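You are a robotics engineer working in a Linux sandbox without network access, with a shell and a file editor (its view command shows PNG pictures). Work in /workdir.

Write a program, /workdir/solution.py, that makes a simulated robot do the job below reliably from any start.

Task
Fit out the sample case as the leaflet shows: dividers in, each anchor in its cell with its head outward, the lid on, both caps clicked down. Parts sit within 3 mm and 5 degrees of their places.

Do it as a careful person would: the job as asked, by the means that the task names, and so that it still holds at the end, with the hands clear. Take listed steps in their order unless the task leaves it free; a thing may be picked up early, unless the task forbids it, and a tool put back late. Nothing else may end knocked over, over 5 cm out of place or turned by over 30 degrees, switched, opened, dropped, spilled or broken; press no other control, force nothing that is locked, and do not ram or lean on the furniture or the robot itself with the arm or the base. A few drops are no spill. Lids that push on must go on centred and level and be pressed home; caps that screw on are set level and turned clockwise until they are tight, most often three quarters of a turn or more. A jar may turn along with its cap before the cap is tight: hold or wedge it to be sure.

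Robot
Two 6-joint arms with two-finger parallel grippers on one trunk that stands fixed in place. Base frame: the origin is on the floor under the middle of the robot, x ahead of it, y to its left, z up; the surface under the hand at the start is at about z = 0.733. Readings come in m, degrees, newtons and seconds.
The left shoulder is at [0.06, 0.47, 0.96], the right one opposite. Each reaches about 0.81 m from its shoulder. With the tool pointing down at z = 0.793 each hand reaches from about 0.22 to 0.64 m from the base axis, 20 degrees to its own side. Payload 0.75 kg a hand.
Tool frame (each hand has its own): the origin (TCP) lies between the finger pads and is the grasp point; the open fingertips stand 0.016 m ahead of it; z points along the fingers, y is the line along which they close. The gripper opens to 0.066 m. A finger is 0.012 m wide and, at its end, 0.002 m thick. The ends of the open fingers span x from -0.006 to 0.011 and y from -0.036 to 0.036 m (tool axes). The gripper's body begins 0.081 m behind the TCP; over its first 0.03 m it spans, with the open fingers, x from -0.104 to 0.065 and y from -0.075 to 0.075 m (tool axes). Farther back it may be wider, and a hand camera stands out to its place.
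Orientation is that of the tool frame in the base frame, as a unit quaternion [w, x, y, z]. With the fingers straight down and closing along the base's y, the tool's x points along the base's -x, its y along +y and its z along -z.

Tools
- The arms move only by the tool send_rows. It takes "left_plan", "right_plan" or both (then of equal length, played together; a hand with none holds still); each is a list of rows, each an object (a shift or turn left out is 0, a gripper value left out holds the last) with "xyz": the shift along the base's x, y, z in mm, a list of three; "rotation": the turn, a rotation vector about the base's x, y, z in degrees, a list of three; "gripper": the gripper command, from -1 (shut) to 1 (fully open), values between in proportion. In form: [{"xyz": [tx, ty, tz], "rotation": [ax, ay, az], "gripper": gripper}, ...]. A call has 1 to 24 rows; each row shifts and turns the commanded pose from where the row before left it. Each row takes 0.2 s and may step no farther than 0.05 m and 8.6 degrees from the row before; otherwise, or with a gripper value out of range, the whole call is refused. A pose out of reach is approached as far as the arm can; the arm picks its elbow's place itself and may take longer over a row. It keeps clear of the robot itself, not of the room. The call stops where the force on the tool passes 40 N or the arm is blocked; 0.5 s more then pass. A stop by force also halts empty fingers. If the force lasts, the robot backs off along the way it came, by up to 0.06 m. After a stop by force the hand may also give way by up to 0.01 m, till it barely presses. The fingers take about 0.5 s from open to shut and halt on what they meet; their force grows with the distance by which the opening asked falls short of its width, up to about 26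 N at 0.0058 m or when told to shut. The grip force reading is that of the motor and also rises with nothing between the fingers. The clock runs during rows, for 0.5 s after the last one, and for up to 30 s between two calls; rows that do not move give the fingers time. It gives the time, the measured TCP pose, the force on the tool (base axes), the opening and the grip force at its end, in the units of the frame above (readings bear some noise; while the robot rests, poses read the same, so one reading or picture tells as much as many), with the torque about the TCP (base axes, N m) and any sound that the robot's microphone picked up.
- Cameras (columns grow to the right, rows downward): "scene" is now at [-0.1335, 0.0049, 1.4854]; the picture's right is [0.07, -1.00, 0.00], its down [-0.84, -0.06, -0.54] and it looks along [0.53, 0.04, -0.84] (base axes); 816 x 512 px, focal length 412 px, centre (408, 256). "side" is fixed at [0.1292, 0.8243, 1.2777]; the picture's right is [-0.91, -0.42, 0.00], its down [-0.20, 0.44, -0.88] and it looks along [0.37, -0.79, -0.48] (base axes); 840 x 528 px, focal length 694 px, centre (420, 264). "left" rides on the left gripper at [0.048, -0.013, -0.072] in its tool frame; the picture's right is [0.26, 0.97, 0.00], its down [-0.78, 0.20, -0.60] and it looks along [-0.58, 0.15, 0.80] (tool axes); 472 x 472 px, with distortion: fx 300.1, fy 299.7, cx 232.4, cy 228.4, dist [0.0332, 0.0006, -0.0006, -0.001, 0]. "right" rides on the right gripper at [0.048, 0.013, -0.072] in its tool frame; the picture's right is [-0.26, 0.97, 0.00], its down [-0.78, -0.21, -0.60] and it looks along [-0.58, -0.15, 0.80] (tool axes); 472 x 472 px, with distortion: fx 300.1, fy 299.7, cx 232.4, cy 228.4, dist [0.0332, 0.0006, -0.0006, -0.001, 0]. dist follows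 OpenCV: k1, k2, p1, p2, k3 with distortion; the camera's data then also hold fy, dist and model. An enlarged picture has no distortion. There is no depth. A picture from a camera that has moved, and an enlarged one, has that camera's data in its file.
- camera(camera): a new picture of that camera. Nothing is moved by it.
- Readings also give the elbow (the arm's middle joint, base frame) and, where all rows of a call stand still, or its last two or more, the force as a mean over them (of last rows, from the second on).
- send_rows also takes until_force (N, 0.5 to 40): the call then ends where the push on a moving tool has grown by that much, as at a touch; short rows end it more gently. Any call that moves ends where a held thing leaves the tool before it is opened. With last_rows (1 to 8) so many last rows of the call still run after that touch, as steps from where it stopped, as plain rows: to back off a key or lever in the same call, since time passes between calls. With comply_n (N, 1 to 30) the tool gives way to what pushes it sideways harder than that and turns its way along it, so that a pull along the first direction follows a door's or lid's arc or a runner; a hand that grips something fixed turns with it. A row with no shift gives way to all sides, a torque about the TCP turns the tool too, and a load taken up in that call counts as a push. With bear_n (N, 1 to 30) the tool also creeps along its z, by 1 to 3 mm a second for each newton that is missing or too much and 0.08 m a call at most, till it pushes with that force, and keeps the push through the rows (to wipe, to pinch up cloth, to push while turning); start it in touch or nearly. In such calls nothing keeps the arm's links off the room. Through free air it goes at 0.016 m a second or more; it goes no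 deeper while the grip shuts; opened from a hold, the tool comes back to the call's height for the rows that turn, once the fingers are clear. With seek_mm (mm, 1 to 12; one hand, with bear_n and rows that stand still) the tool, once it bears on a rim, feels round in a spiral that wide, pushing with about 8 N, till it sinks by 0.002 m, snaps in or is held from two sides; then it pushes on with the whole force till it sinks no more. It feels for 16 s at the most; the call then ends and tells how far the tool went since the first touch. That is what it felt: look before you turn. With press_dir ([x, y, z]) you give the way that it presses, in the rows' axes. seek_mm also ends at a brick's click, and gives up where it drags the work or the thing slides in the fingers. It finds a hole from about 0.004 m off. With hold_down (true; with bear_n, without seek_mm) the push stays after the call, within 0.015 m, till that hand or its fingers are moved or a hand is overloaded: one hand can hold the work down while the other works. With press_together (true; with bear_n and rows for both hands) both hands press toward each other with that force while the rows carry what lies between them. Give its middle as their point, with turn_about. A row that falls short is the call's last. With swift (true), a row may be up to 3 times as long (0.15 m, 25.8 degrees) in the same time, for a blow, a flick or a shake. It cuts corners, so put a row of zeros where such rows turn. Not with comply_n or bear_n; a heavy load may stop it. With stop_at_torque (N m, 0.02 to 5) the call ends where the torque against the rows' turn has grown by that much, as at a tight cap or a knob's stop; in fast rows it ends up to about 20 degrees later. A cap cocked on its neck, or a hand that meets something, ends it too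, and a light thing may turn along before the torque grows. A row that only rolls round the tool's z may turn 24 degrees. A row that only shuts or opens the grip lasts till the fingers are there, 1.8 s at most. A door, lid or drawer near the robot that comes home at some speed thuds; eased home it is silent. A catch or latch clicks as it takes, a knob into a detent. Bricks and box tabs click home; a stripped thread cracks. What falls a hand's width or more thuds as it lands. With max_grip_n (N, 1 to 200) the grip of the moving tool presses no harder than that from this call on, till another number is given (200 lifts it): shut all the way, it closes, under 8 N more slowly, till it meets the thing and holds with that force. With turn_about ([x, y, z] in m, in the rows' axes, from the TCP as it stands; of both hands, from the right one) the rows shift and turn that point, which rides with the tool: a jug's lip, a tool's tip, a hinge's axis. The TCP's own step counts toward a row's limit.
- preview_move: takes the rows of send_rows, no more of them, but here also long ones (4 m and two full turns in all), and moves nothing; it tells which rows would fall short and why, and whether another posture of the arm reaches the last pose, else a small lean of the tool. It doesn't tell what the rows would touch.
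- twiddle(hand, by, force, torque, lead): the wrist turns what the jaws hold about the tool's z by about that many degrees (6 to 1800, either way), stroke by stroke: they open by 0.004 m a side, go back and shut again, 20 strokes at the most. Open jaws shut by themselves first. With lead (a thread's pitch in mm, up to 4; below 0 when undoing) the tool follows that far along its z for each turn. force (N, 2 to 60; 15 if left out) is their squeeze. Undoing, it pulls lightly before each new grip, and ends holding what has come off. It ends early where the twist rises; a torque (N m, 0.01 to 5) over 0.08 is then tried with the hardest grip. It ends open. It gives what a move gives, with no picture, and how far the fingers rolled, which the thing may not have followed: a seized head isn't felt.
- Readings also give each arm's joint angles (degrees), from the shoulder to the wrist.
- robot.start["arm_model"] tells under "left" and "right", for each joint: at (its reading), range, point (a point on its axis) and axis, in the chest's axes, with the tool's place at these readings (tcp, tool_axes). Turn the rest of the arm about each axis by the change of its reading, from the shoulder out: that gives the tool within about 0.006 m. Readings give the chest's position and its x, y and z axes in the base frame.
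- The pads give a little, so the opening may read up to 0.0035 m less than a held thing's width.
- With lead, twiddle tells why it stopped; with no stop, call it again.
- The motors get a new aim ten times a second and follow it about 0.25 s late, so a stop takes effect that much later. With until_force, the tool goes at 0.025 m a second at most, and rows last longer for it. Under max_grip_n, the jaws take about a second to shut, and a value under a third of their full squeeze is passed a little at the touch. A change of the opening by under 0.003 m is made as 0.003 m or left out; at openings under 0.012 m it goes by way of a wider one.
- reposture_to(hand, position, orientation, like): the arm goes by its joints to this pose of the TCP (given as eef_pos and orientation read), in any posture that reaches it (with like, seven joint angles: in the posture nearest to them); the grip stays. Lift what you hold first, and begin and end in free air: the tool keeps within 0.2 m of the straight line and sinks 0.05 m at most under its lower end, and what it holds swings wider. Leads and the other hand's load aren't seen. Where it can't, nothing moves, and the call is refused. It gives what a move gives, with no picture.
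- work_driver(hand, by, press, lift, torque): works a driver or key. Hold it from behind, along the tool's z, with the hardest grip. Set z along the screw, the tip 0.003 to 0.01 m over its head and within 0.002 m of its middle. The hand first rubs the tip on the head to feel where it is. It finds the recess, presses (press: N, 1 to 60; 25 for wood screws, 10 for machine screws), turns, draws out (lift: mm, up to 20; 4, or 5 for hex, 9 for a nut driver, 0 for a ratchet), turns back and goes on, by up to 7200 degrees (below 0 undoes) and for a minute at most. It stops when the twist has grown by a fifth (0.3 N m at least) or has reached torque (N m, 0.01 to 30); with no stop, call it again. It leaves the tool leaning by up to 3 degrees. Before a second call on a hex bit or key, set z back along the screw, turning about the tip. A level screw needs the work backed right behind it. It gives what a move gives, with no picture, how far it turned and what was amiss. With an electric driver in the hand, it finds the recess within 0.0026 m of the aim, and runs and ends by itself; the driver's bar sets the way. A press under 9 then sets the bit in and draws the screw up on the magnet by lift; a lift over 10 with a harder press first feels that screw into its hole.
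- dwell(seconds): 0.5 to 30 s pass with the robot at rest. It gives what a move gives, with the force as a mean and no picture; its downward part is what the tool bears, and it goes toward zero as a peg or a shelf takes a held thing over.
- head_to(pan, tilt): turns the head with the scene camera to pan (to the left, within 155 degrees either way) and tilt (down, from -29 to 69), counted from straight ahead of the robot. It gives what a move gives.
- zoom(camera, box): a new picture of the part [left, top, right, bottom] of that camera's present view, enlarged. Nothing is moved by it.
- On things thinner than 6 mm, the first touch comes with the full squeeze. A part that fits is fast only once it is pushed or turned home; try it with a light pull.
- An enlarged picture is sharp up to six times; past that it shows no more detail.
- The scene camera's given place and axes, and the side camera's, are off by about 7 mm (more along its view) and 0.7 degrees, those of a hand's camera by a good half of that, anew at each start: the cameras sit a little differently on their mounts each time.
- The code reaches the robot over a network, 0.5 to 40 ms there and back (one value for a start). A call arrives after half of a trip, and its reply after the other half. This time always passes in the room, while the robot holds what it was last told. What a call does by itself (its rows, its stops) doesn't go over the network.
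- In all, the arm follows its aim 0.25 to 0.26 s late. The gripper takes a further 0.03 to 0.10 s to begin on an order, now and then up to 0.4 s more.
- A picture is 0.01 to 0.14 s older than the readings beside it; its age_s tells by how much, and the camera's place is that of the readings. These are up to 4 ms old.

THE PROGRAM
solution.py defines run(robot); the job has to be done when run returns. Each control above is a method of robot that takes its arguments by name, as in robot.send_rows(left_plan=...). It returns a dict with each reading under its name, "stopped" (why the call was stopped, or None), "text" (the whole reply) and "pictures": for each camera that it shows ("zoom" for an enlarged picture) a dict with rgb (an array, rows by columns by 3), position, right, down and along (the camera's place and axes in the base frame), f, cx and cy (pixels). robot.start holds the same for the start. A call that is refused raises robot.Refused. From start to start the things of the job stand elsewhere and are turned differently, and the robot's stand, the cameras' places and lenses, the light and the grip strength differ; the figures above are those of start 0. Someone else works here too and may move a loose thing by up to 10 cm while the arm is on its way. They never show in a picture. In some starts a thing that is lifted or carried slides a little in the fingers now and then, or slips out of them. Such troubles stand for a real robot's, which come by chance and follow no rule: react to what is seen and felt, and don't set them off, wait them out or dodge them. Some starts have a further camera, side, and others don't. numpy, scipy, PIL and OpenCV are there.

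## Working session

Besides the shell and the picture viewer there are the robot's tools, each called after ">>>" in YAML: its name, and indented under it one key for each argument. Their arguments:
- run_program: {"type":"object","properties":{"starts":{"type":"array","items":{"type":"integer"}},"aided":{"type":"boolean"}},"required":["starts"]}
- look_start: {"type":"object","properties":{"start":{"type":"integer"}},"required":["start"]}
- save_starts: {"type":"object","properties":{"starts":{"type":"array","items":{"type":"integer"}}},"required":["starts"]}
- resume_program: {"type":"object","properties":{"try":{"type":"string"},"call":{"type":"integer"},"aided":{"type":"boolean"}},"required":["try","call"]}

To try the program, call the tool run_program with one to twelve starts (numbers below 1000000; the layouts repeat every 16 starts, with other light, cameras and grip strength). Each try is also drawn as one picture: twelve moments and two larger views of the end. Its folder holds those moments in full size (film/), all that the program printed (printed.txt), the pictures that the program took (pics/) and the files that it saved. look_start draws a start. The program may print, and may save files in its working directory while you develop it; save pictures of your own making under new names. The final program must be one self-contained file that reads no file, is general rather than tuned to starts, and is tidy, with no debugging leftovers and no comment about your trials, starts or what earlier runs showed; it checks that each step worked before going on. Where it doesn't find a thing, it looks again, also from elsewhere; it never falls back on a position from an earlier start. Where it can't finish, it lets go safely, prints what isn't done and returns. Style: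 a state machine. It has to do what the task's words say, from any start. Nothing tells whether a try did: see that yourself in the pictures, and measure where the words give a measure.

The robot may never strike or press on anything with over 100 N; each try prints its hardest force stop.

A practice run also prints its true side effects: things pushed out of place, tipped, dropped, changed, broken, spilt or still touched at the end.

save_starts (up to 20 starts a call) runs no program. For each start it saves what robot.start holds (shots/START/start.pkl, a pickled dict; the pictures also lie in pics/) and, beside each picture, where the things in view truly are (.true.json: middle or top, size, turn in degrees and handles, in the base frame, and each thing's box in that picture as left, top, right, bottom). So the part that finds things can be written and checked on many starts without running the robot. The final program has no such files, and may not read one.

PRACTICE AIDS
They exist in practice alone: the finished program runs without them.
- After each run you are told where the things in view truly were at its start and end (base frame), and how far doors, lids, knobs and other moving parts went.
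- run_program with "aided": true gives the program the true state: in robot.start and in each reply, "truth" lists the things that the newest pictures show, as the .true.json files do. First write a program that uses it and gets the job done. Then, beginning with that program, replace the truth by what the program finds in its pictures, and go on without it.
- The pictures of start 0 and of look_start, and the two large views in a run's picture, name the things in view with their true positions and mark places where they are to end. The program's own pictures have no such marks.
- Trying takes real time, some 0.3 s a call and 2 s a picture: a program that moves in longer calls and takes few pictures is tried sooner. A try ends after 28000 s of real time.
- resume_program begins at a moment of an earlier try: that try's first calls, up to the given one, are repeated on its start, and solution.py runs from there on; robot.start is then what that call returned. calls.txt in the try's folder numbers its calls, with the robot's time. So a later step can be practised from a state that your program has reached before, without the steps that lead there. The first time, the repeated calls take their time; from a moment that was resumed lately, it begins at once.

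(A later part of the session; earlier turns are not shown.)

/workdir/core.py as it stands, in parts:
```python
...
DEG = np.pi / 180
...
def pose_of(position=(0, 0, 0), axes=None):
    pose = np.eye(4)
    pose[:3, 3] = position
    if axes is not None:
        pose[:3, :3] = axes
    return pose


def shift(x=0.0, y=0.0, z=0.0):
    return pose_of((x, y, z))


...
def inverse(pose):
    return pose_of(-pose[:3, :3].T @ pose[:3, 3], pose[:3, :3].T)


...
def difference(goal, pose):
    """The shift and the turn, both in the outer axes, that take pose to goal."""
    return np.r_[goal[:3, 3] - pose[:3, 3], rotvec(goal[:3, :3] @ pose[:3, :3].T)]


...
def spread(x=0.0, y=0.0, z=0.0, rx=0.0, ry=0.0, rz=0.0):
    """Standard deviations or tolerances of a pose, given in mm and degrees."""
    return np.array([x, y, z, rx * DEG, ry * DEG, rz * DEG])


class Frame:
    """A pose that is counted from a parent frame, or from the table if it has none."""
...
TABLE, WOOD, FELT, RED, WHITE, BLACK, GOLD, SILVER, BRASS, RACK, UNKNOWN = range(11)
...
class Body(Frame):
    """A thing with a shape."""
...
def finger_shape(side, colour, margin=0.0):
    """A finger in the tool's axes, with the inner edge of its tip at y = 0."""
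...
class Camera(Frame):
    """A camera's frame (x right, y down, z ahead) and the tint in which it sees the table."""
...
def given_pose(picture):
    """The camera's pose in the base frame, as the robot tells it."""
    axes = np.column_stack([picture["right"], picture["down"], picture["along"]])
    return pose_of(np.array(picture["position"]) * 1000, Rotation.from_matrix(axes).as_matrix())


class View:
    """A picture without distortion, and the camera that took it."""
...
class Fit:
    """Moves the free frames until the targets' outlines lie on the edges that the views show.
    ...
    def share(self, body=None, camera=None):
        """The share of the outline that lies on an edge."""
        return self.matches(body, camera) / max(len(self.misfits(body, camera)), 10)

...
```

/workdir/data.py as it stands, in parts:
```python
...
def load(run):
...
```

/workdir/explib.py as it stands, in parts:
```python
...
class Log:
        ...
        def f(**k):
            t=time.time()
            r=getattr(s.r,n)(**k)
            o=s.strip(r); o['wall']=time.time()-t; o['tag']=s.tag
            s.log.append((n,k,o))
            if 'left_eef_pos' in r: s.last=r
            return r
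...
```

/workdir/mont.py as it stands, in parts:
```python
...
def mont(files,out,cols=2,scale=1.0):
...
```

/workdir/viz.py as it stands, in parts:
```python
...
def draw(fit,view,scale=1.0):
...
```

```bash
cd /workdir && cat explib.py kin.py data.py viz.py mont.py plot.py tmp/t1.py; cat solution.py
```

```text
import numpy as np, pickle, time
from scipy.spatial.transform import Rotation as Rot
class Log:
    def __init__(s,robot):
        s.r=robot; s.log=[('start',{},s.strip(robot.start))]; s.start=robot.start; s.Refused=robot.Refused; s.last=robot.start; s.tag=''
    def strip(s,r):
        o={k:v for k,v in r.items() if k!='pictures'}
        o['pictures']={c:{k:v for k,v in p.items() if k!='rgb'} for c,p in r.get('pictures',{}).items()}
        return o
    def __getattr__(s,n):
        def f(**k):
            t=time.time()
            r=getattr(s.r,n)(**k)
            o=s.strip(r); o['wall']=time.time()-t; o['tag']=s.tag
            s.log.append((n,k,o))
            if 'left_eef_pos' in r: s.last=r
            return r
        return f
    def save(s): pickle.dump(s.log,open('log.pkl','wb'))
def q2R(q): return Rot.from_quat([q[1],q[2],q[3],q[0]]).as_matrix()
def down(yaw):
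    c,s=np.cos(np.radians(yaw)),np.sin(np.radians(yaw))
    return np.array([[c,s,0],[s,-c,0],[0,0,-1.]])
def proj(p, X):
    d=np.array(X)-p['position']
    z=d@p['along']
    return p['cx']+p['f']*(d@p['right'])/z, p['cy']+p['f']*(d@p['down'])/z
class A:
    def __init__(s,rb,side):
        s.rb=rb; s.side=side; s.p,s.R=s.pose()
    def pose(s): return np.array(s.rb.last[s.side+'_eef_pos']),q2R(s.rb.last[s.side+'_orientation'])
    def go(s,p=None,R=None,g=None,step=0.03,hold=0,**kw):
        p=s.p if p is None else np.array(p,float); R=s.R if R is None else R
        rv=Rot.from_matrix(R@s.R.T).as_rotvec(degrees=True); d=p-s.p
        n=int(max(1,np.ceil(np.linalg.norm(d)/step),np.ceil(np.linalg.norm(rv)/8)))
        row={'xyz':list(d/n*1000),'rotation':list(rv/n)}
        if g is not None: row['gripper']=g
        rows=[row]*n+[{}]*hold
        for i in range(0,len(rows),24):
            r=s.rb.send_rows(**{s.side+'_plan':rows[i:i+24]},**kw)
            if r['stopped']: print('STOP',r['stopped']); break
        s.p,s.R=p,R
        s.rb.log[-1][2]['cmd']=(s.side,p.copy(),R.copy())
        return r
    def show(s,t=''):
        p,R=s.pose(); r=s.rb.last
        print(t,r['time'],'dp',np.round((p-s.p)*1000,1),'dr',np.round(Rot.from_matrix(R@s.R.T).as_rotvec(degrees=True),2),'q',r[s.side+'_joint angles'],'F',r[s.side+'_force'],r[s.side+'_finger_gap'],r[s.side+'_finger_force'])
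def szoom(rb,p,X,w):
    u,v=proj(p,X); h=w*512/816
    return rb.zoom(camera='scene',box=[int(max(0,u-w/2)),int(max(0,v-h/2)),int(min(816,u+w/2)),int(min(512,v+h/2))])['pictures']['zoom']
def run(robot):
    rb=Log(robot)
    try: main(rb)
    finally:
        rb.save(); print('\n'*3+' '*2500)
import numpy as np, pickle
from scipy.spatial.transform import Rotation as Rot
J6=[0,1,3,4,5,6]
def q2R(q): return Rot.from_quat([q[1],q[2],q[3],q[0]]).as_matrix()
class Kin:
    def __init__(s,start,side):
        m=start['arm_model'][side]; c=np.array(start['chest position']); A=np.array(start['chest axes'])
        s.at=np.radians(m['at'])[J6]; s.pt=np.array(m['point'])[J6]+c; s.ax=np.array(m['axis'])[J6]
        s.ax/=np.linalg.norm(s.ax,axis=1)[:,None]
        s.tcp=np.array(m['tcp'])+c; s.R=Rot.from_matrix(np.array(m['tool_axes']).T).as_matrix()
    def fk(s,q):
        R=np.eye(3); t=np.zeros(3); P=[];A=[]
        for i in range(6):
            p=R@s.pt[i]+t; a=R@s.ax[i]; P.append(p);A.append(a)
            D=Rot.from_rotvec(a*(q[i]-s.at[i])).as_matrix()
            R=D@R; t=D@(t-p)+p
        x=R@s.tcp+t; P=np.array(P);A=np.array(A)
        return x,R@s.R,np.vstack([np.cross(A,x-P).T,A.T])
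    def ik(s,p,R,q):
        q=q.copy()
        for _ in range(20):
            x,Rx,J=s.fk(q)
            e=np.r_[p-x,Rot.from_matrix(R@Rx.T).as_rotvec()]
            q+=np.linalg.solve(J,e)
            if np.abs(e).max()<1e-7: break
        return q
import pickle, cv2, numpy as np, glob
def load(run):
    log=pickle.load(open(run+'/log.pkl','rb')); out=[]; last=log[0][2]
    for i,(n,k,o) in enumerate(log):
        if 'left_eef_pos' in o: last=o
        if i and o['pictures']:
            c,p=list(o['pictures'].items())[0]
            out.append(dict(i=i,tag=o.get('tag'),cam=k['camera'],pic=p,kind=c,last=last,truth=o.get('truth')))
    files=[f for f in glob.glob(run+'/pics/*.png') if '/000_' not in f]
    files.sort(key=lambda f:int(f.split('/')[-1].split('_')[0]))
    assert len(files)==len(out),(len(files),len(out))
    for f,o in zip(files,out): o['file']=f
    return log,out
def pic(o):
    p=dict(o['pic']); p['rgb']=cv2.imread(o['file'])[...,::-1].copy(); return p
def proj(p,X):
    d=np.asarray(X)-p['position']*1000; z=d@p['along']
    return np.stack([p['cx']+p['f']*(d@p['right'])/z-.5,p['cy']+p['f']*(d@p['down'])/z-.5],-1)
def rect(p,O,a,b,xr,yr,s=8,grid=5,pj=None):
    xs=np.arange(xr[0]*s,xr[1]*s)/s; ys=np.arange(yr[1]*s,yr[0]*s,-1)/s
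    X=O+xs[None,:,None]*a+ys[:,None,None]*b
    uv=(pj(X) if pj else proj(p,X)).astype(np.float32)
    im=cv2.remap(p['rgb'],uv[...,0],uv[...,1],cv2.INTER_CUBIC)[...,::-1].copy()
    im=np.uint8(np.clip(im*(120/np.median(im)),0,255)); ov=im.copy()
    for x in range(-300,300,grid):
        if xr[0]<=x<xr[1]:
            c=int((x-xr[0])*s); cv2.line(ov,(c,0),(c,im.shape[0]),(255,255,0),1)
            if x%(2*grid)==0: cv2.putText(im,str(x),(c+1,10),0,0.35,(0,0,255)); cv2.putText(ov,str(x),(c+1,10),0,0.35,(0,0,255))
    for y in range(-300,300,grid):
        if yr[0]<y<=yr[1]:
            c=int((yr[1]-y)*s); cv2.line(ov,(0,c),(im.shape[1],c),(255,255,0),1)
            if y%(2*grid)==0: cv2.putText(im,str(y),(0,c-1),0,0.35,(0,0,255)); cv2.putText(ov,str(y),(0,c-1),0,0.35,(0,0,255))
    return cv2.addWeighted(im,0.75,ov,0.25,0)
import cv2, numpy as np
import core as C
def draw(fit,view,scale=1.0):
    im=np.uint8(np.clip(view.rgb[...,::-1]*1.2,0,255)).copy()
    if scale!=1: im=cv2.resize(im,None,fx=scale,fy=scale,interpolation=cv2.INTER_CUBIC)
    for o in fit.outlines:
        if o.view is not view: continue
        px=(view.project(C.apply(o.body.world(),o.points))+.5)*scale-.5
        for p,m in zip(px,o.misfit):
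            cv2.circle(im,(int(p[0]*8),int(p[1]*8)),8,(0,255,0) if abs(m)<1.5 else (255,0,255),-1,cv2.LINE_AA,3)
    return im
def tpose(t,z0):
    return C.shift(t['centre'][0]*1000,t['centre'][1]*1000,0)@C.turn(z=t['yaw']*C.DEG)
def truth_bodies(T):
    case=[t for t in T if 'case' in t['name']][0]; z0=case['foot_top_z'][0]*1000; B=[]
    for t in T:
        n=t['name']; P=tpose(t,z0)
        if 'case' in n: B.append(C.Body(n,C.case_shape(),P))
        elif 'red' in n:
            B.append(C.Body(n,C.divider_shape(C.RED,C.CROSS_HALF,C.GROOVES,True),C.raised(P,C.RACK_FLOOR))); B.append(C.Body('rack',C.rack_shape(),P@C.shift(y=52)))
        elif 'white' in n: B.append(C.Body(n,C.divider_shape(C.WHITE,C.LONG_HALF,(0.,),False),C.raised(P,C.RACK_FLOOR)))
        else:
            m,h,_=n.split(); B.append(C.Body(n,C.anchor_shape(C.GOLD if m=='gold' else C.SILVER,h),P@C.lying_anchor(h)))
    return B,z0
import sys, cv2, numpy as np
def mont(files,out,cols=2,scale=1.0):
    ims=[cv2.imread(f) if isinstance(f,str) else f for f in files]
    h=max(i.shape[0] for i in ims); w=max(i.shape[1] for i in ims)
    rows=(len(ims)+cols-1)//cols
    G=np.zeros((rows*h,cols*w,3),np.uint8)
    for k,i in enumerate(ims):
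        G[k//cols*h:k//cols*h+i.shape[0],k%cols*w:k%cols*w+i.shape[1]]=i
        if isinstance(files[k],str): cv2.putText(G,files[k].split('/')[-1][:-4],(k%cols*w+3,k//cols*h+14),0,0.45/min(1,scale),(0,255,255),1)
    if scale!=1: G=cv2.resize(G,None,fx=scale,fy=scale,interpolation=cv2.INTER_AREA if scale<1 else cv2.INTER_CUBIC)
    cv2.imwrite(out,G)
if __name__=='__main__':
    mont(sys.argv[4:],sys.argv[1],int(sys.argv[2]),float(sys.argv[3]))
import cv2, numpy as np
COL=[(200,0,0),(0,0,220),(0,150,0),(160,0,160),(0,140,200),(90,90,90)]
def plot(out,panels,W=1400,H=140,x=None):
    G=np.full((H*len(panels),W,3),255,np.uint8)
    for k,(t,ys) in enumerate(panels):
        lo=min(np.nanmin(y) for y in ys); hi=max(np.nanmax(y) for y in ys)+1e-9
        Y=lambda v:int(k*H+H-8-(v-lo)/(hi-lo)*(H-16))
        st=10**np.floor(np.log10((hi-lo)/2)); st*=1 if (hi-lo)/st<6 else (2 if (hi-lo)/st<12 else 5)
        for v in np.arange(np.ceil(lo/st)*st,hi,st):
            cv2.line(G,(50,Y(v)),(W,Y(v)),(225,225,225),1); cv2.putText(G,'%g'%round(v,4),(2,Y(v)+4),0,0.38,(0,0,0))
        cv2.line(G,(0,k*H),(W,k*H),(0,0,0),1); cv2.putText(G,t,(60,k*H+14),0,0.5,(0,0,0))
        for c,y in zip(COL,ys):
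            xs=np.arange(len(y)) if x is None else np.asarray(x)
            P=[(int(55+(a-xs.min())/(np.ptp(xs)+1e-9)*(W-65)),Y(v)) for a,v in zip(xs,y) if np.isfinite(v)]
            cv2.polylines(G,[np.array(P)],False,c,1,cv2.LINE_AA)
            for p in P: cv2.circle(G,p,2,c,-1)
    cv2.imwrite(out,G)
import sys,time; sys.path.insert(0,'.')
from core import *; import data, viz; from mont import mont
np.set_printoptions(precision=2,suppress=True,linewidth=200)
ims=[]
for s in range(8):
    log,P=data.load(f'runs/007_start{s}'); B,z0=viz.truth_bodies(P[0]['truth'])
    full=data.pic(P[0]); cam=Camera('scene',full,raised(given_pose(full),-z0)); c0=cam.pose
    V={o['tag']+str(o['i'] if o['tag']=='tile' else ''):View(cam,data.pic(o)) for o in P if o['cam']=='scene' and o['tag'] not in('full','leaflet')}
    t=time.time(); tiles=[v for k,v in V.items() if 'tile' in k]
    f=Fit(tiles,B,B,{cam:spread(7,7,12,1,1,1)},20); t1=time.time()-t
    free={b:spread(.4,.4,0,0,0,.4) for b in B}; free[cam]=spread(7,7,12,1,1,1); free[B[2]]=spread(3,3,0,0,0,2)
    f=Fit(list(V.values()),B,B,free,3)
    d=difference(cam.pose,c0); print(s,'%.1f %.1f'%(t1,time.time()-t),d[:3],d[3:]/DEG,np.array([f.share(b) for b in B]),cam.table_tint)
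    if s==0: ims+=[viz.draw(f,V[k]) for k in ('case','rack','silver eye anchor','silver dome anchor')]
mont(ims,'tmp/a.png',2)
import numpy as np, pickle, time
from scipy.spatial.transform import Rotation as Rot
class Log:
    def __init__(s,robot):
        s.r=robot; s.log=[('start',{},s.strip(robot.start))]; s.start=robot.start; s.Refused=robot.Refused; s.last=robot.start; s.tag=''
    def strip(s,r):
        o={k:v for k,v in r.items() if k!='pictures'}
        o['pictures']={c:{k:v for k,v in p.items() if k!='rgb'} for c,p in r.get('pictures',{}).items()}
        return o
    def __getattr__(s,n):
        def f(**k):
            t=time.time()
            r=getattr(s.r,n)(**k)
            o=s.strip(r); o['wall']=time.time()-t; o['tag']=s.tag
            s.log.append((n,k,o))
            if 'left_eef_pos' in r: s.last=r
            return r
        return f
    def save(s): pickle.dump(s.log,open('log.pkl','wb'))
def q2R(q): return Rot.from_quat([q[1],q[2],q[3],q[0]]).as_matrix()
def down(yaw):
    c,s=np.cos(np.radians(yaw)),np.sin(np.radians(yaw))
    return np.array([[c,s,0],[s,-c,0],[0,0,-1.]])
def proj(p, X):
    d=np.array(X)-p['position']
    z=d@p['along']
    return p['cx']+p['f']*(d@p['right'])/z, p['cy']+p['f']*(d@p['down'])/z
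class A:
    def __init__(s,rb,side):
        s.rb=rb; s.side=side; s.p,s.R=s.pose()
    def pose(s): return np.array(s.rb.last[s.side+'_eef_pos']),q2R(s.rb.last[s.side+'_orientation'])
    def go(s,p=None,R=None,g=None,step=0.03,hold=0,**kw):
        p=s.p if p is None else np.array(p,float); R=s.R if R is None else R
        rv=Rot.from_matrix(R@s.R.T).as_rotvec(degrees=True); d=p-s.p
        n=int(max(1,np.ceil(np.linalg.norm(d)/step),np.ceil(np.linalg.norm(rv)/8)))
        row={'xyz':list(d/n*1000),'rotation':list(rv/n)}
        if g is not None: row['gripper']=g
        rows=[row]*n+[{}]*hold
        for i in range(0,len(rows),24):
            r=s.rb.send_rows(**{s.side+'_plan':rows[i:i+24]},**kw)
            if r['stopped']: print('STOP',r['stopped']); break
        s.p,s.R=p,R
        s.rb.log[-1][2]['cmd']=(s.side,p.copy(),R.copy())
        return r
    def show(s,t=''):
        p,R=s.pose(); r=s.rb.last
        print(t,r['time'],'dp',np.round((p-s.p)*1000,1),'dr',np.round(Rot.from_matrix(R@s.R.T).as_rotvec(degrees=True),2),'q',r[s.side+'_joint angles'],'F',r[s.side+'_force'],r[s.side+'_finger_gap'],r[s.side+'_finger_force'])
def szoom(rb,p,X,w):
    u,v=proj(p,X); h=w*512/816
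    return rb.zoom(camera='scene',box=[int(max(0,u-w/2)),int(max(0,v-h/2)),int(min(816,u+w/2)),int(min(512,v+h/2))])['pictures']['zoom']
def run(robot):
    rb=Log(robot)
    try: main(rb)
    finally:
        rb.save(); print('\n'*3+' '*2500)
import numpy as np, pickle
from scipy.spatial.transform import Rotation as Rot
J6=[0,1,3,4,5,6]
def q2R(q): return Rot.from_quat([q[1],q[2],q[3],q[0]]).as_matrix()
class Kin:
    def __init__(s,start,side):
        m=start['arm_model'][side]; c=np.array(start['chest position']); A=np.array(start['chest axes'])
        s.at=np.radians(m['at'])[J6]; s.pt=np.array(m['point'])[J6]+c; s.ax=np.array(m['axis'])[J6]
        s.ax/=np.linalg.norm(s.ax,axis=1)[:,None]
        s.tcp=np.array(m['tcp'])+c; s.R=Rot.from_matrix(np.array(m['tool_axes']).T).as_matrix()
    def fk(s,q):
        R=np.eye(3); t=np.zeros(3); P=[];A=[]
        for i in range(6):
            p=R@s.pt[i]+t; a=R@s.ax[i]; P.append(p);A.append(a)
            D=Rot.from_rotvec(a*(q[i]-s.at[i])).as_matrix()
            R=D@R; t=D@(t-p)+p
        x=R@s.tcp+t; P=np.array(P);A=np.array(A)
        return x,R@s.R,np.vstack([np.cross(A,x-P).T,A.T])
    def ik(s,p,R,q):
        q=q.copy()
        for _ in range(20):
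            x,Rx,J=s.fk(q)
            e=np.r_[p-x,Rot.from_matrix(R@Rx.T).as_rotvec()]
            q+=np.linalg.solve(J,e)
            if np.abs(e).max()<1e-7: break
        return q
def tilt(R,deg): return R@Rot.from_rotvec([0,deg,0],degrees=True).as_matrix()
def boxzoom(rb,p,pts):
    uv=np.array([proj(p,X) for X in pts]); lo=uv.min(0); hi=uv.max(0)
    return rb.zoom(camera='scene',box=[int(max(0,lo[0])),int(max(0,lo[1])),int(min(816,hi[0]+1)),int(min(512,hi[1]+1))])
def main(rb):
    L,R=A(rb,'left'),A(rb,'right')
    L.R=down(180);R.R=down(180)
    L.go([0.25,0.55,1.05],down(180)); R.go([0.25,-0.55,1.05],down(180))
    rb.head_to(pan=0,tilt=52)
    rb.tag='full'; r=rb.camera(camera='scene'); sp=r['pictures']['scene']; T=r['truth']
    z0=[t for t in T if 'case' in t['name']][0]['foot_top_z'][0]
    rb.tag='tile'
    for xs in ((0.15,0.48),(0.46,0.85)):
        for ys in ((-0.62,-0.18),(-0.22,0.22),(0.18,0.62)):
            boxzoom(rb,sp,[[x,y,0.735] for x in xs for y in ys])
    case=np.array([t for t in T if 'case' in t['name']][0]['centre'])
    rack=np.mean([t['centre'] for t in T if 'divider' in t['name']],axis=0)
    around=lambda c,r:[c+[a*r,b*r,0] for a in (-1,1) for b in (-1,1)]
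    rb.tag='case'; boxzoom(rb,sp,around(case,0.15))
    rb.tag='rack'; boxzoom(rb,sp,around(rack,0.13))
    rb.tag='leaflet'; boxzoom(rb,sp,around(np.array([case[0]+0.2,case[1]-0.1,0.78]),0.13))
    for t in T:
        if 'anchor' in t['name']:
            rb.tag=t['name']; szoom(rb,sp,t['centre'],136)
    rng=np.random.default_rng(int(case[0]*1000))
    for arm,sg in ((L,1),(R,-1)):
        K=Kin(rb.start,arm.side); n=0
        while n<7:
            P=np.array([rng.uniform(0.25,0.5),sg*rng.uniform(-0.02,0.35),z0+rng.uniform(0.12,0.22)])
            d=case-P; yaw=np.degrees(np.arctan2(-d[1],-d[0]))%360+rng.uniform(-35,35)
            ang=np.degrees(np.arctan2(np.hypot(*d[:2]),-d[2]))
            Rm=tilt(down(yaw),-np.clip(ang-rng.uniform(5,25),-15,35))
            w=P-0.2*Rm[:,2]-[0.06,sg*0.47,0.96]
            if np.linalg.norm(w)>0.57 or abs(yaw-180)>110: continue
            n+=1
            arm.go(P,Rm,hold=2); rb.tag='view'; rb.zoom(camera=arm.side,box=[0,0,472,472])
        if sg==1:
            for t in T:
                if t['name'] in ('silver eye anchor','gold stud anchor','silver countersunk anchor'):
                    arm.go(np.array(t['centre'])+[0,0,0.075],tilt(down(t['yaw']%180+180),20),g=0.2,hold=2); rb.tag='h '+t['name']; rb.zoom(camera='left',box=[0,0,472,472])
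        else:
            t=[t for t in T if 'red' in t['name']][0]
            arm.go(rack+[0,0,0.09],down(t['yaw']%180),hold=2); rb.tag='hrack'; rb.zoom(camera='right',box=[0,0,472,472])
            arm.go([0.52,-0.33,z0+0.15],down(180),hold=2); rb.tag='hlid'; rb.zoom(camera='right',box=[0,0,472,472])
        arm.go([0.42,sg*0.5,0.95],down(180),g=1,hold=2)
        for g in (1,0,-0.6):
            arm.go(g=g,hold=2); rb.tag='fingers'; rb.zoom(camera=arm.side,box=[86,100,386,400])
        arm.go([0.25,sg*0.55,1.05],g=1)
    rb.head_to(pan=150,tilt=0)
```

```bash
cd /workdir && ls runs/007_start0 runs/007_start0/pics | head -90 | tr '\n' ' '; python -c "
import data
log,P=data.load('runs/007_start0')
for o in P: print(o['i'],o['tag'],o['cam'],o['file'].split('/')[-1], end=' | ')
"
```

```text
runs/007_start0: calls.txt film film.png log.pkl pics printed.txt solution.py  runs/007_start0/pics: 000_left.json 000_left.png 000_right.json 000_right.png 000_scene.json 000_scene.png 000_side.json 000_side.png 005_scene.json 005_scene.png 006_zoom.json 006_zoom.png 007_zoom.json 007_zoom.png 008_zoom.json 008_zoom.png 009_zoom.json 009_zoom.png 010_zoom.json 010_zoom.png 011_zoom.json 011_zoom.png 012_zoom.json 012_zoom.png 013_zoom.json 013_zoom.png 014_zoom.json 014_zoom.png 015_zoom.json 015_zoom.png 016_zoom.json 016_zoom.png 017_zoom.json 017_zoom.png 018_zoom.json 018_zoom.png 019_zoom.json 019_zoom.png 020_zoom.json 020_zoom.png 021_zoom.json 021_zoom.png 022_zoom.json 022_zoom.png 023_zoom.json 023_zoom.png 024_zoom.json 024_zoom.png 027_zoom.json 027_zoom.png 029_zoom.json 029_zoom.png 032_zoom.json 032_zoom.png 034_zoom.json 034_zoom.png 036_zoom.json 036_zoom.png 039_zoom.json 039_zoom.png 041_zoom.json 041_zoom.png 044_zoom.json 044_zoom.png 046_zoom.json 046_zoom.png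 048_zoom.json 048_zoom.png 051_zoom.json 051_zoom.png 054_zoom.json 054_zoom.png 056_zoom.json 056_zoom.png 060_zoom.json 060_zoom.png 062_zoom.json 062_zoom.png 064_zoom.json 064_zoom.png 4 full scene 005_scene.png | 5 tile scene 006_zoom.png | 6 tile scene 007_zoom.png | 7 tile scene 008_zoom.png | 8 tile scene 009_zoom.png | 9 tile scene 010_zoom.png | 10 tile scene 011_zoom.png | 11 case scene 012_zoom.png | 12 rack scene 013_zoom.png | 13 leaflet scene 014_zoom.png | 14 gold countersunk anchor scene 015_zoom.png | 15 gold stud anchor scene 016_zoom.png | 16 gold dome anchor scene 017_zoom.png | 17 gold hook anchor scene 018_zoom.png | 18 gold eye anchor scene 019_zoom.png | 19 silver countersunk anchor scene 020_zoom.png | 20 silver stud anchor scene 021_zoom.png | 21 silver dome anchor scene 022_zoom.png | 22 silver hook anchor scene 023_zoom.png | 23 silver eye anchor scene 024_zoom.png | 25 view left 027_zoom.png | 27 view left 029_zoom.png | 29 view left 032_zoom.png | 31 view left 034_zoom.png | 33 view left 036_zoom.png | 35 view left 039_zoom.png | 37 view left 041_zoom.png | 39 h gold stud anchor left 044_zoom.png | 41 h silver countersunk anchor left 046_zoom.png | 43 h silver eye anchor left 048_zoom.png | 46 fingers left 051_zoom.png | 48 fingers left 054_zoom.png | 50 fingers left 056_zoom.png | 53 view right 060_zoom.png | 55 view right 062_zoom.png | 57 view right 064_zoom.png | 59 view right 067_zoom.png | 61 view right 069_zoom.png | 63 view right 072_zoom.png | 65 view right 074_zoom.png | 67 hrack right 077_zoom.png | 69 hlid right 079_zoom.png | 72 fingers right 082_zoom.png | 74 fingers right 084_zoom.png | 76 fingers right 087_zoom.png | 
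```

View /workdir/start0/pics/000_scene.png

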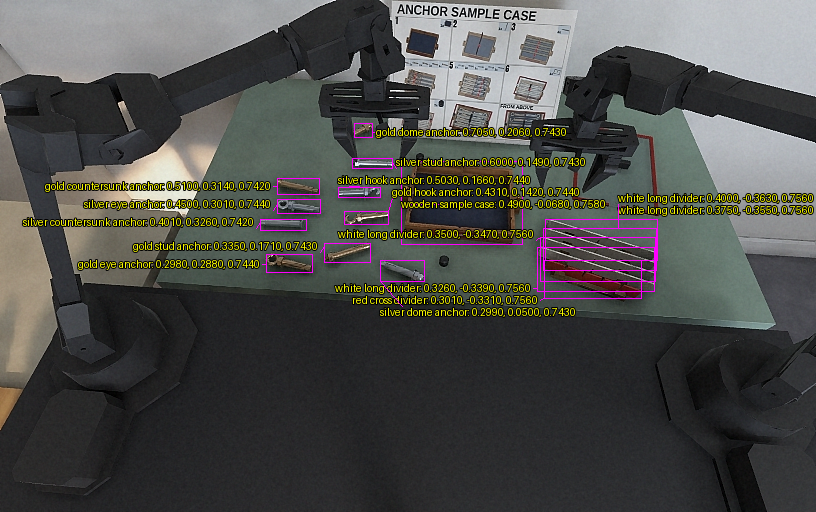

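View /workdir/start0/pics/000_side.png

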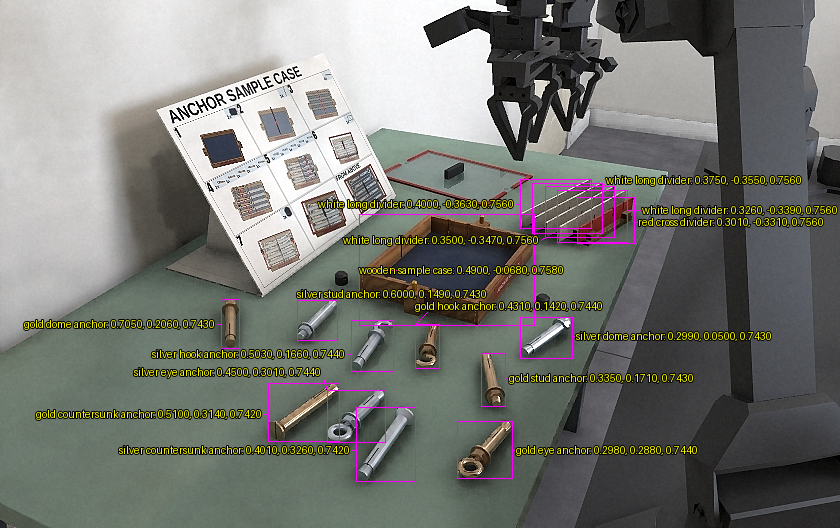

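```bash
cd /workdir && P=runs/007_start0/pics; python mont.py tmp/a.png 4 0.8 $P/027_zoom.png $P/032_zoom.png $P/044_zoom.png $P/048_zoom.png $P/051_zoom.png $P/054_zoom.png $P/056_zoom.png $P/060_zoom.png $P/064_zoom.png $P/077_zoom.png $P/079_zoom.png $P/084_zoom.png
```

```text
(no output)
```

View /workdir/tmp/a.png

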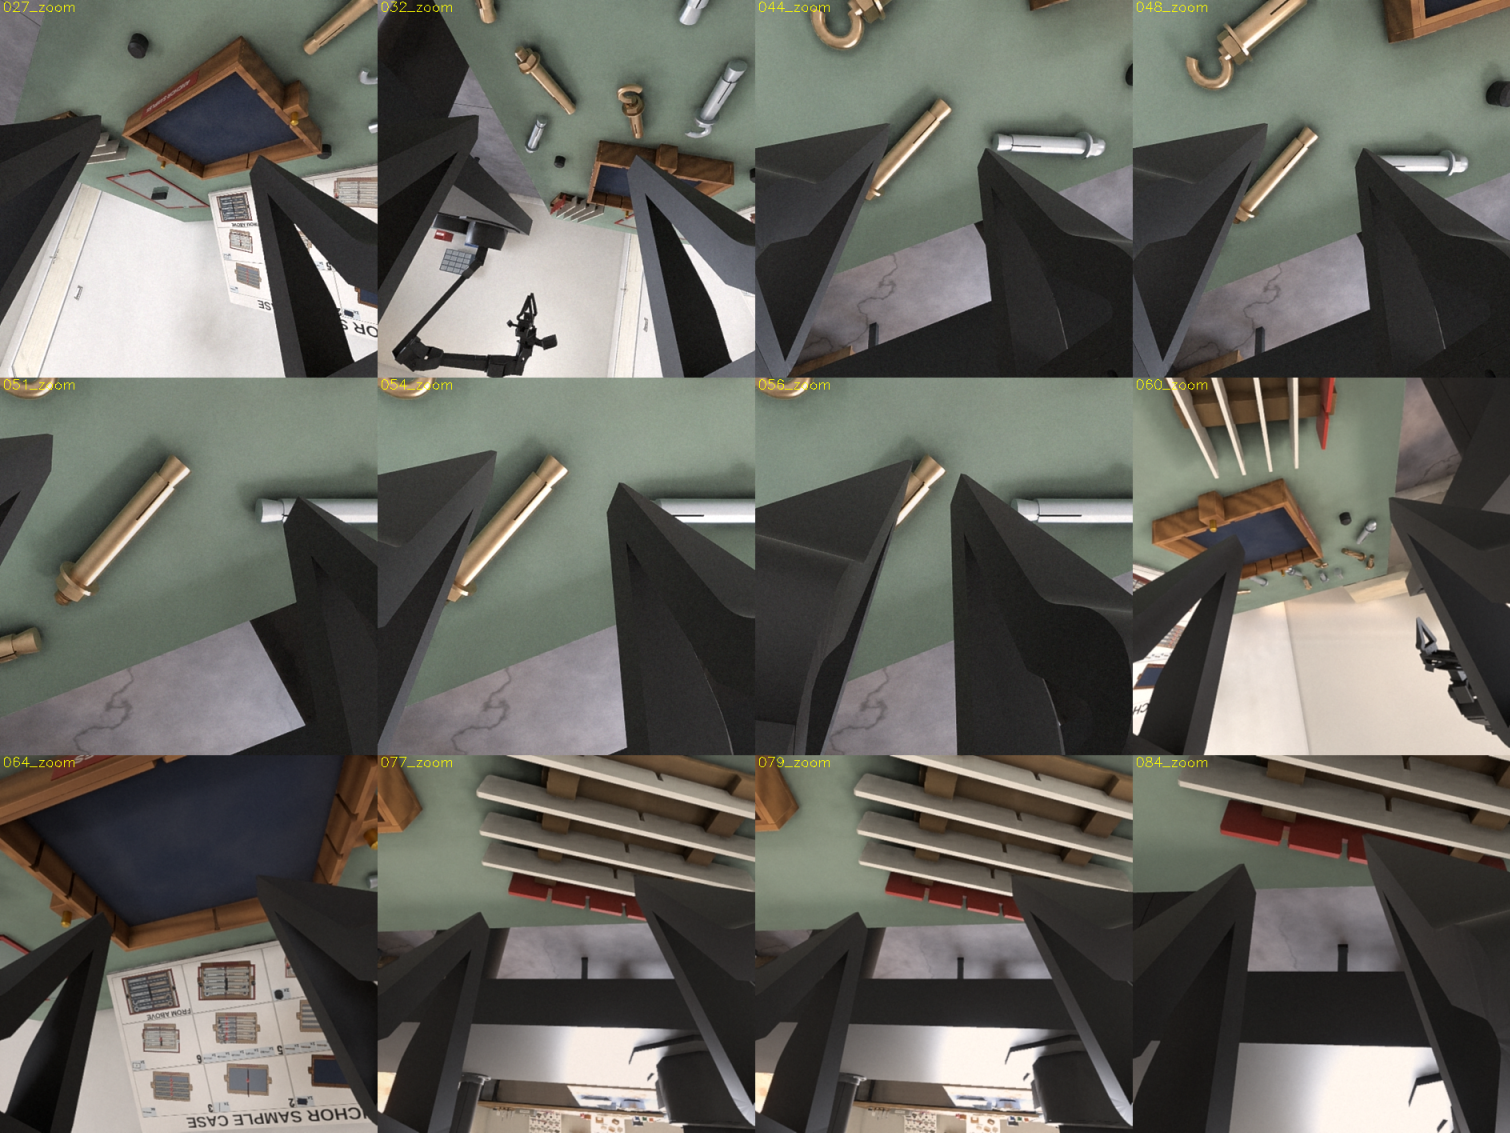

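```bash
cd /workdir && for s in 0 1 2 3 4 5 6 7; do echo == $s; grep -v '^\s*$' runs/007_start$s/printed.txt | cut -c1-200 | head -12; done; python -c "
import data, numpy as np
log,P=data.load('runs/007_start0')
for i,(n,k,o) in enumerate(log):
    if n=='send_rows' and (35<i<48 or 64<i<72): 
        c=o.get('cmd'); s='left' if 'left_plan' in k else 'right'
        print(i,o['time'],o[s+'_eef_pos'],c and np.round(c[1],3),o['stopped'],o[s+'_joint angles']); 
        if i in (40,68): print(o['text'][:900])
"
```

```text
== 0
== 1
== 2
== 3
== 4
== 5
== 6
== 7
36 28.2 [0.4502, 0.0506, 0.9418] [0.449 0.046 0.947] None [42.4, 39.0, 0.0, 55.5, 13.9, 75.0, -49.4]
38 32.1 [0.3529, 0.1516, 0.8384] [0.335 0.171 0.818] None [45.5, 18.5, 0.0, 112.1, 7.3, 34.2, -174.9]
40 33.0 [0.3523, 0.1528, 0.8387] [0.401 0.326 0.817] None [45.5, 18.3, 0.0, 112.3, 6.9, 34.1, -175.4]
time: 33.0
left_eef_pos: [0.3523, 0.1528, 0.8387]
left_orientation: [0.092, 0.943, -0.303, 0.102]
left_force: [7.1, -5.3, -3.6]
left_wrist_torque: [0.04, 0.13, 0.01]
left_finger_gap: 0.0401
left_finger_force: 0.0
left_joint angles: [45.5, 18.3, 0.0, 112.3, 6.9, 34.1, -175.4]
left_elbow: [0.1661, 0.3621, 1.226]
left hand out of reach, approached as far as the arm can: row 1 (row 1: joint 6 at its end (1 is at the shoulder); short by 0.025 m and 4.0 degrees)
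right_eef_pos: [0.2504, -0.5471, 1.0494]
right_orientation: [-0.012, -0.003, 1.0, 0.005]
right_force: [-1.2, 2.3, -5.7]
right_wrist_torque: [-0.11, -0.07, -0.08]
right_finger_gap: 0.066
right_finger_force: 0.0
right_joint angles: [-22.1, -28.2, 0.0, 118.9, 0.0, 90.9, -22.4]
right_elbow: [-0.0231, -0.4359, 1.2527]
left joints allow a turn about the tool's z of: [0.0, -350.0]
chest position: [0.0, -0.0001, 0.96]
chest axes: [[1.0, 0.0, 0
42 33.9 [0.3696, 0.1377, 0.8447] [0.45  0.301 0.819] None [45.5, 20.9, 0.0, 106.6, 5.7, 37.2, -175.3]
44 35.2 [0.3713, 0.1393, 0.8448] [0.42 0.5  0.95] None [45.5, 20.9, 0.0, 106.5, 4.6, 37.3, -175.1]
45 36.4 [0.3714, 0.1393, 0.8448] [0.42 0.5  0.95] None [45.5, 20.9, 0.0, 106.5, 4.6, 37.3, -175.1]
47 37.8 [0.3714, 0.1393, 0.8448] [0.42 0.5  0.95] None [45.5, 20.9, 0.0, 106.5, 4.6, 37.3, -175.1]
66 63.9 [0.3942, -0.3058, 0.8724] [ 0.35  -0.347  0.846] None [20.8, 18.4, 0.0, 103.8, 10.8, 68.1, -174.9]
68 64.7 [0.3937, -0.3054, 0.8723] [ 0.52  -0.33   0.883] None [21.0, 18.4, 0.0, 103.8, 10.6, 68.2, -175.0]
time: 64.7
left_eef_pos: [0.2074, 0.1879, 0.9473]
left_orientation: [0.08, 0.939, -0.315, 0.111]
left_force: [5.1, -6.4, 0.9]
left_wrist_torque: [0.07, -0.02, -0.1]
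left_finger_gap: 0.066
left_finger_force: 0.1
left_joint angles: [64.0, -12.7, 0.0, 127.6, -3.4, 49.6, -151.3]
left_elbow: [0.0569, 0.4771, 1.2661]
right_eef_pos: [0.3937, -0.3054, 0.8723]
right_orientation: [-0.06, 0.988, 0.096, -0.107]
right_force: [1.7, 0.4, -3.7]
right_wrist_torque: [0.06, -0.11, -0.11]
right_finger_gap: 0.066
right_finger_force: 0.1
right_joint angles: [21.0, 18.4, 0.0, 103.8, 10.6, 68.2, -175.0]
right_elbow: [0.201, -0.4158, 1.226]
right hand out of reach, approached as far as the arm can: row 1 (row 1: joint 6 at its end (1 is at the shoulder); short by 0.011 m and 7.0 degrees)
right joints allow a turn about the tool's z of: [350.0, 0.0]
chest position: [0.0, -0.0001, 0.96]
chest axes: [[1.0, 0.0, 0.0
70 65.5 [0.3897, -0.3087, 0.8766] [ 0.42 -0.5   0.95] None [20.9, 17.1, 0.0, 104.8, 10.3, 68.4, -175.5]
71 66.6 [0.3896, -0.3088, 0.8766] [ 0.42 -0.5   0.95] None [20.9, 17.1, 0.0, 104.9, 10.3, 68.4, -175.5]
```

```bash
cd /workdir
python -c "
import pickle,numpy as np
s=pickle.load(open('shots/0/start.pkl','rb'))
print(s.keys())
for k,v in s['arm_model']['left'].items(): print(k,v)
for k,v in s['arm_model']['right'].items(): print(k,v)
print({k:v for k,v in s['pictures']['left'].items() if k!='rgb'})
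"
cat > tmp/t2.py <<'E'
import sys,time; sys.path.insert(0,'.')
from core import *; import data, viz; from mont import mont
np.set_printoptions(precision=2,suppress=True,linewidth=200)
def tool(last,side):
    w,x,y,z=last[side+'_orientation']; return pose_of(np.array(last[side+'_eef_pos'])*1000,Rotation.from_quat([x,y,z,w]).as_matrix())
ims=[]
for s in range(8):
    log,P=data.load(f'runs/007_start{s}')
    for side in ('left','right'):
      for o in [o for o in P if o['cam']==side and o['tag']=='fingers'][1:2]:
        p=data.pic(o); T=tool(o['last'],side); m=inverse(T)@given_pose(p); hand=Frame()
        cam=Camera(side,p,m,hand); g=o['last'][side+'_finger_gap']*1000
        F=[Body('f',finger_shape(k,BLACK),shift(y=k*g/2),hand) for k in (-1,1)]
        v=View(cam,p); f=Fit([v],F,F,{cam:spread(4,4,5,.5,.5,.5)},10)
        d=difference(cam.pose,m); print(s,side,g,m[:3,3],d[:3],d[3:]/DEG,[round(f.share(b),2) for b in F],cam.table_tint)
        if s<4: ims.append(viz.draw(f,v))
mont(ims,'tmp/a.png',4,0.85)
E
python tmp/t2.py
```

```text
dict_keys(['stopped', 'text', 'time', 'left_eef_pos', 'left_orientation', 'left_force', 'left_wrist_torque', 'left_finger_gap', 'left_finger_force', 'left_joint angles', 'left_elbow', 'right_eef_pos', 'right_orientation', 'right_force', 'right_wrist_torque', 'right_finger_gap', 'right_finger_force', 'right_joint angles', 'right_elbow', 'chest position', 'chest axes', 'head pan, tilt', 'pictures', 'arm_model'])
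at [53.44, 24.87, 0.0, 61.35, 0.26, 95.11, 53.26]
range [[-175.0, 175.0], [-104.0, 70.0], [0.0, 0.0], [2.0, 178.0], [-175.0, 175.0], [-105.0, 126.0], [-175.0, 175.0]]
point [[0.06, 0.47, -0.048], [0.06, 0.47, 0.0], [0.06, 0.47, 0.0], [0.1673, 0.3252, 0.2471], [0.2862, 0.1649, 0.2603], [0.3456, 0.0848, 0.2669], [0.3438, 0.0865, 0.1622]]
axis [[0.0, 0.0, -1.0], [0.8033, 0.5956, 0.0], [0.0, 0.0, 0.0], [0.8033, 0.5956, 0.0], [-0.5943, 0.8015, -0.0659], [0.8034, 0.5954, -0.0045], [0.0175, -0.0161, 0.9997]]
slides [False, False, False, False, False, False, False]
tcp [0.3422, 0.088, 0.0672]
tool_axes [[-0.9999, 0.0026, 0.0167], [0.0029, 0.9999, 0.016], [-0.0167, 0.0161, -0.9997]]
at [40.61, 9.06, 0.0, 96.15, 0.01, 75.96, 40.3]
range [[-175.0, 175.0], [-104.0, 70.0], [0.0, 0.0], [2.0, 178.0], [-175.0, 175.0], [-105.0, 126.0], [-175.0, 175.0]]
point [[0.06, -0.47, -0.0481], [0.06, -0.47, 0.0], [0.06, -0.47, 0.0], [0.1405, -0.401, 0.2869], [0.287, -0.2753, 0.2344], [0.3603, -0.2125, 0.2082], [0.3586, -0.2139, 0.1034]]
axis [[0.0, 0.0, 1.0], [-0.6509, 0.7592, 0.0], [0.0, 0.0, 0.0], [-0.6509, 0.7592, 0.0], [0.7326, 0.6281, -0.2624], [-0.6509, 0.7592, 0.0001], [-0.0157, -0.0132, -0.9998]]
slides [False, False, False, False, False, False, False]
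tcp [0.3572, -0.2152, 0.0085]
tool_axes [[-0.9999, -0.0045, 0.0149], [-0.0047, 0.9999, -0.0132], [-0.0149, -0.0132, -0.9998]]
{'position': array([0.2953, 0.0757, 1.0997]), 'right': array([-0.2547,  0.9668,  0.0204]), 'down': array([0.7857, 0.1945, 0.5873]), 'along': array([ 0.5638,  0.1656, -0.8091]), 'f': 300.1, 'cx': 232.4, 'cy': 228.4, 'fy': 299.7, 'dist': array([ 0.0332,  0.0006, -0.0006, -0.001 ,  0.    ]), 'model': 'radial', 'age_s': 0.032}
0 left 33.0 [ 47.97 -11.46 -71.91] [ 2.6  -1.63  4.87] [ 0.04 -2.02 -2.19] [0.54, 0.17] [-0.08 -0.1   4.96]
0 right 33.0 [ 49.28  13.28 -72.76] [ 0.38  2.27 -4.08] [-0.15 -0.05 -0.01] [0.1, 0.06] [-0.07 -0.13  4.7 ]
1 left 33.0 [ 47.95 -11.92 -72.16] [-7.14  1.23 13.36] [0.65 0.58 0.83] [0.62, 0.46] [-0.1  -0.11  5.12]
1 right 33.0 [ 49.45  13.39 -72.49] [ 16.04  -1.05 -25.61] [-0.45 -0.25  0.48] [0.07, 0.52] [-0.1  -0.09  5.3 ]
2 left 33.0 [ 47.83 -11.69 -71.94] [ 1.13  2.3  -2.91] [ 0.11 -0.57 -1.04] [0.68, 0.08] [-0.11 -0.08  5.07]
2 right 33.0 [ 49.43  13.36 -72.63] [-0.75  0.15  5.5 ] [ 2.42 -0.81 -3.88] [0.02, 0.06] [-0.08 -0.1   5.14]
3 left 33.0 [ 49.56 -11.97 -70.33] [-17.38   5.71  14.58] [ 0.08 -0.2   0.09] [0.63, 0.17] [-0.12 -0.09  4.83]
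3 right 33.0 [ 49.13  13.45 -72.57] [-8.69  0.2   7.84] [ 0.1   0.3  -0.49] [0.39, 0.52] [-0.09 -0.08  4.85]
4 left 33.099999999999994 [ 48.1  -11.33 -71.94] [-4.63 -0.99  2.91] [-0.02 -0.24 -0.  ] [0.68, 0.16] [-0.11 -0.08  4.86]
4 right 33.099999999999994 [ 49.3   13.43 -72.69] [-6.11 -2.4   4.  ] [-0.9  -0.34 -1.39] [0.19, 0.53] [-0.08 -0.06  4.92]
5 left 33.0 [ 48.24 -11.89 -71.82] [-8.17  1.55  7.33] [ 0.09 -0.01 -0.28] [0.77, 0.38] [-0.13 -0.03  5.01]
5 right 33.0 [ 49.58  13.24 -72.5 ] [-6.26 -4.56  2.95] [-0.83  0.02 -1.48] [0.27, 0.57] [-0.12 -0.07  5.  ]
6 left 32.9 [ 48.32 -11.73 -72.11] [-3.08  2.83  8.09] [-0.53 -0.43  0.74] [0.17, 0.59] [-0.07 -0.13  4.87]
6 right 32.9 [ 49.08  13.37 -72.89] [-3.95 -1.12 -1.1 ] [ 0.01 -0.1   0.02] [0.0, 0.11] [-0.12 -0.08  4.57]
7 left 33.0 [ 48.13 -11.58 -71.94] [-0.49  1.03  0.43] [ 0.77 -0.65  1.39] [0.58, 0.12] [-0.08 -0.09  5.08]
7 right 33.0 [ 49.49  13.08 -72.78] [-1.18  0.71  0.45] [ 0.11 -0.7  -0.42] [0.03, 0.52] [-0.14 -0.07  4.77]
```

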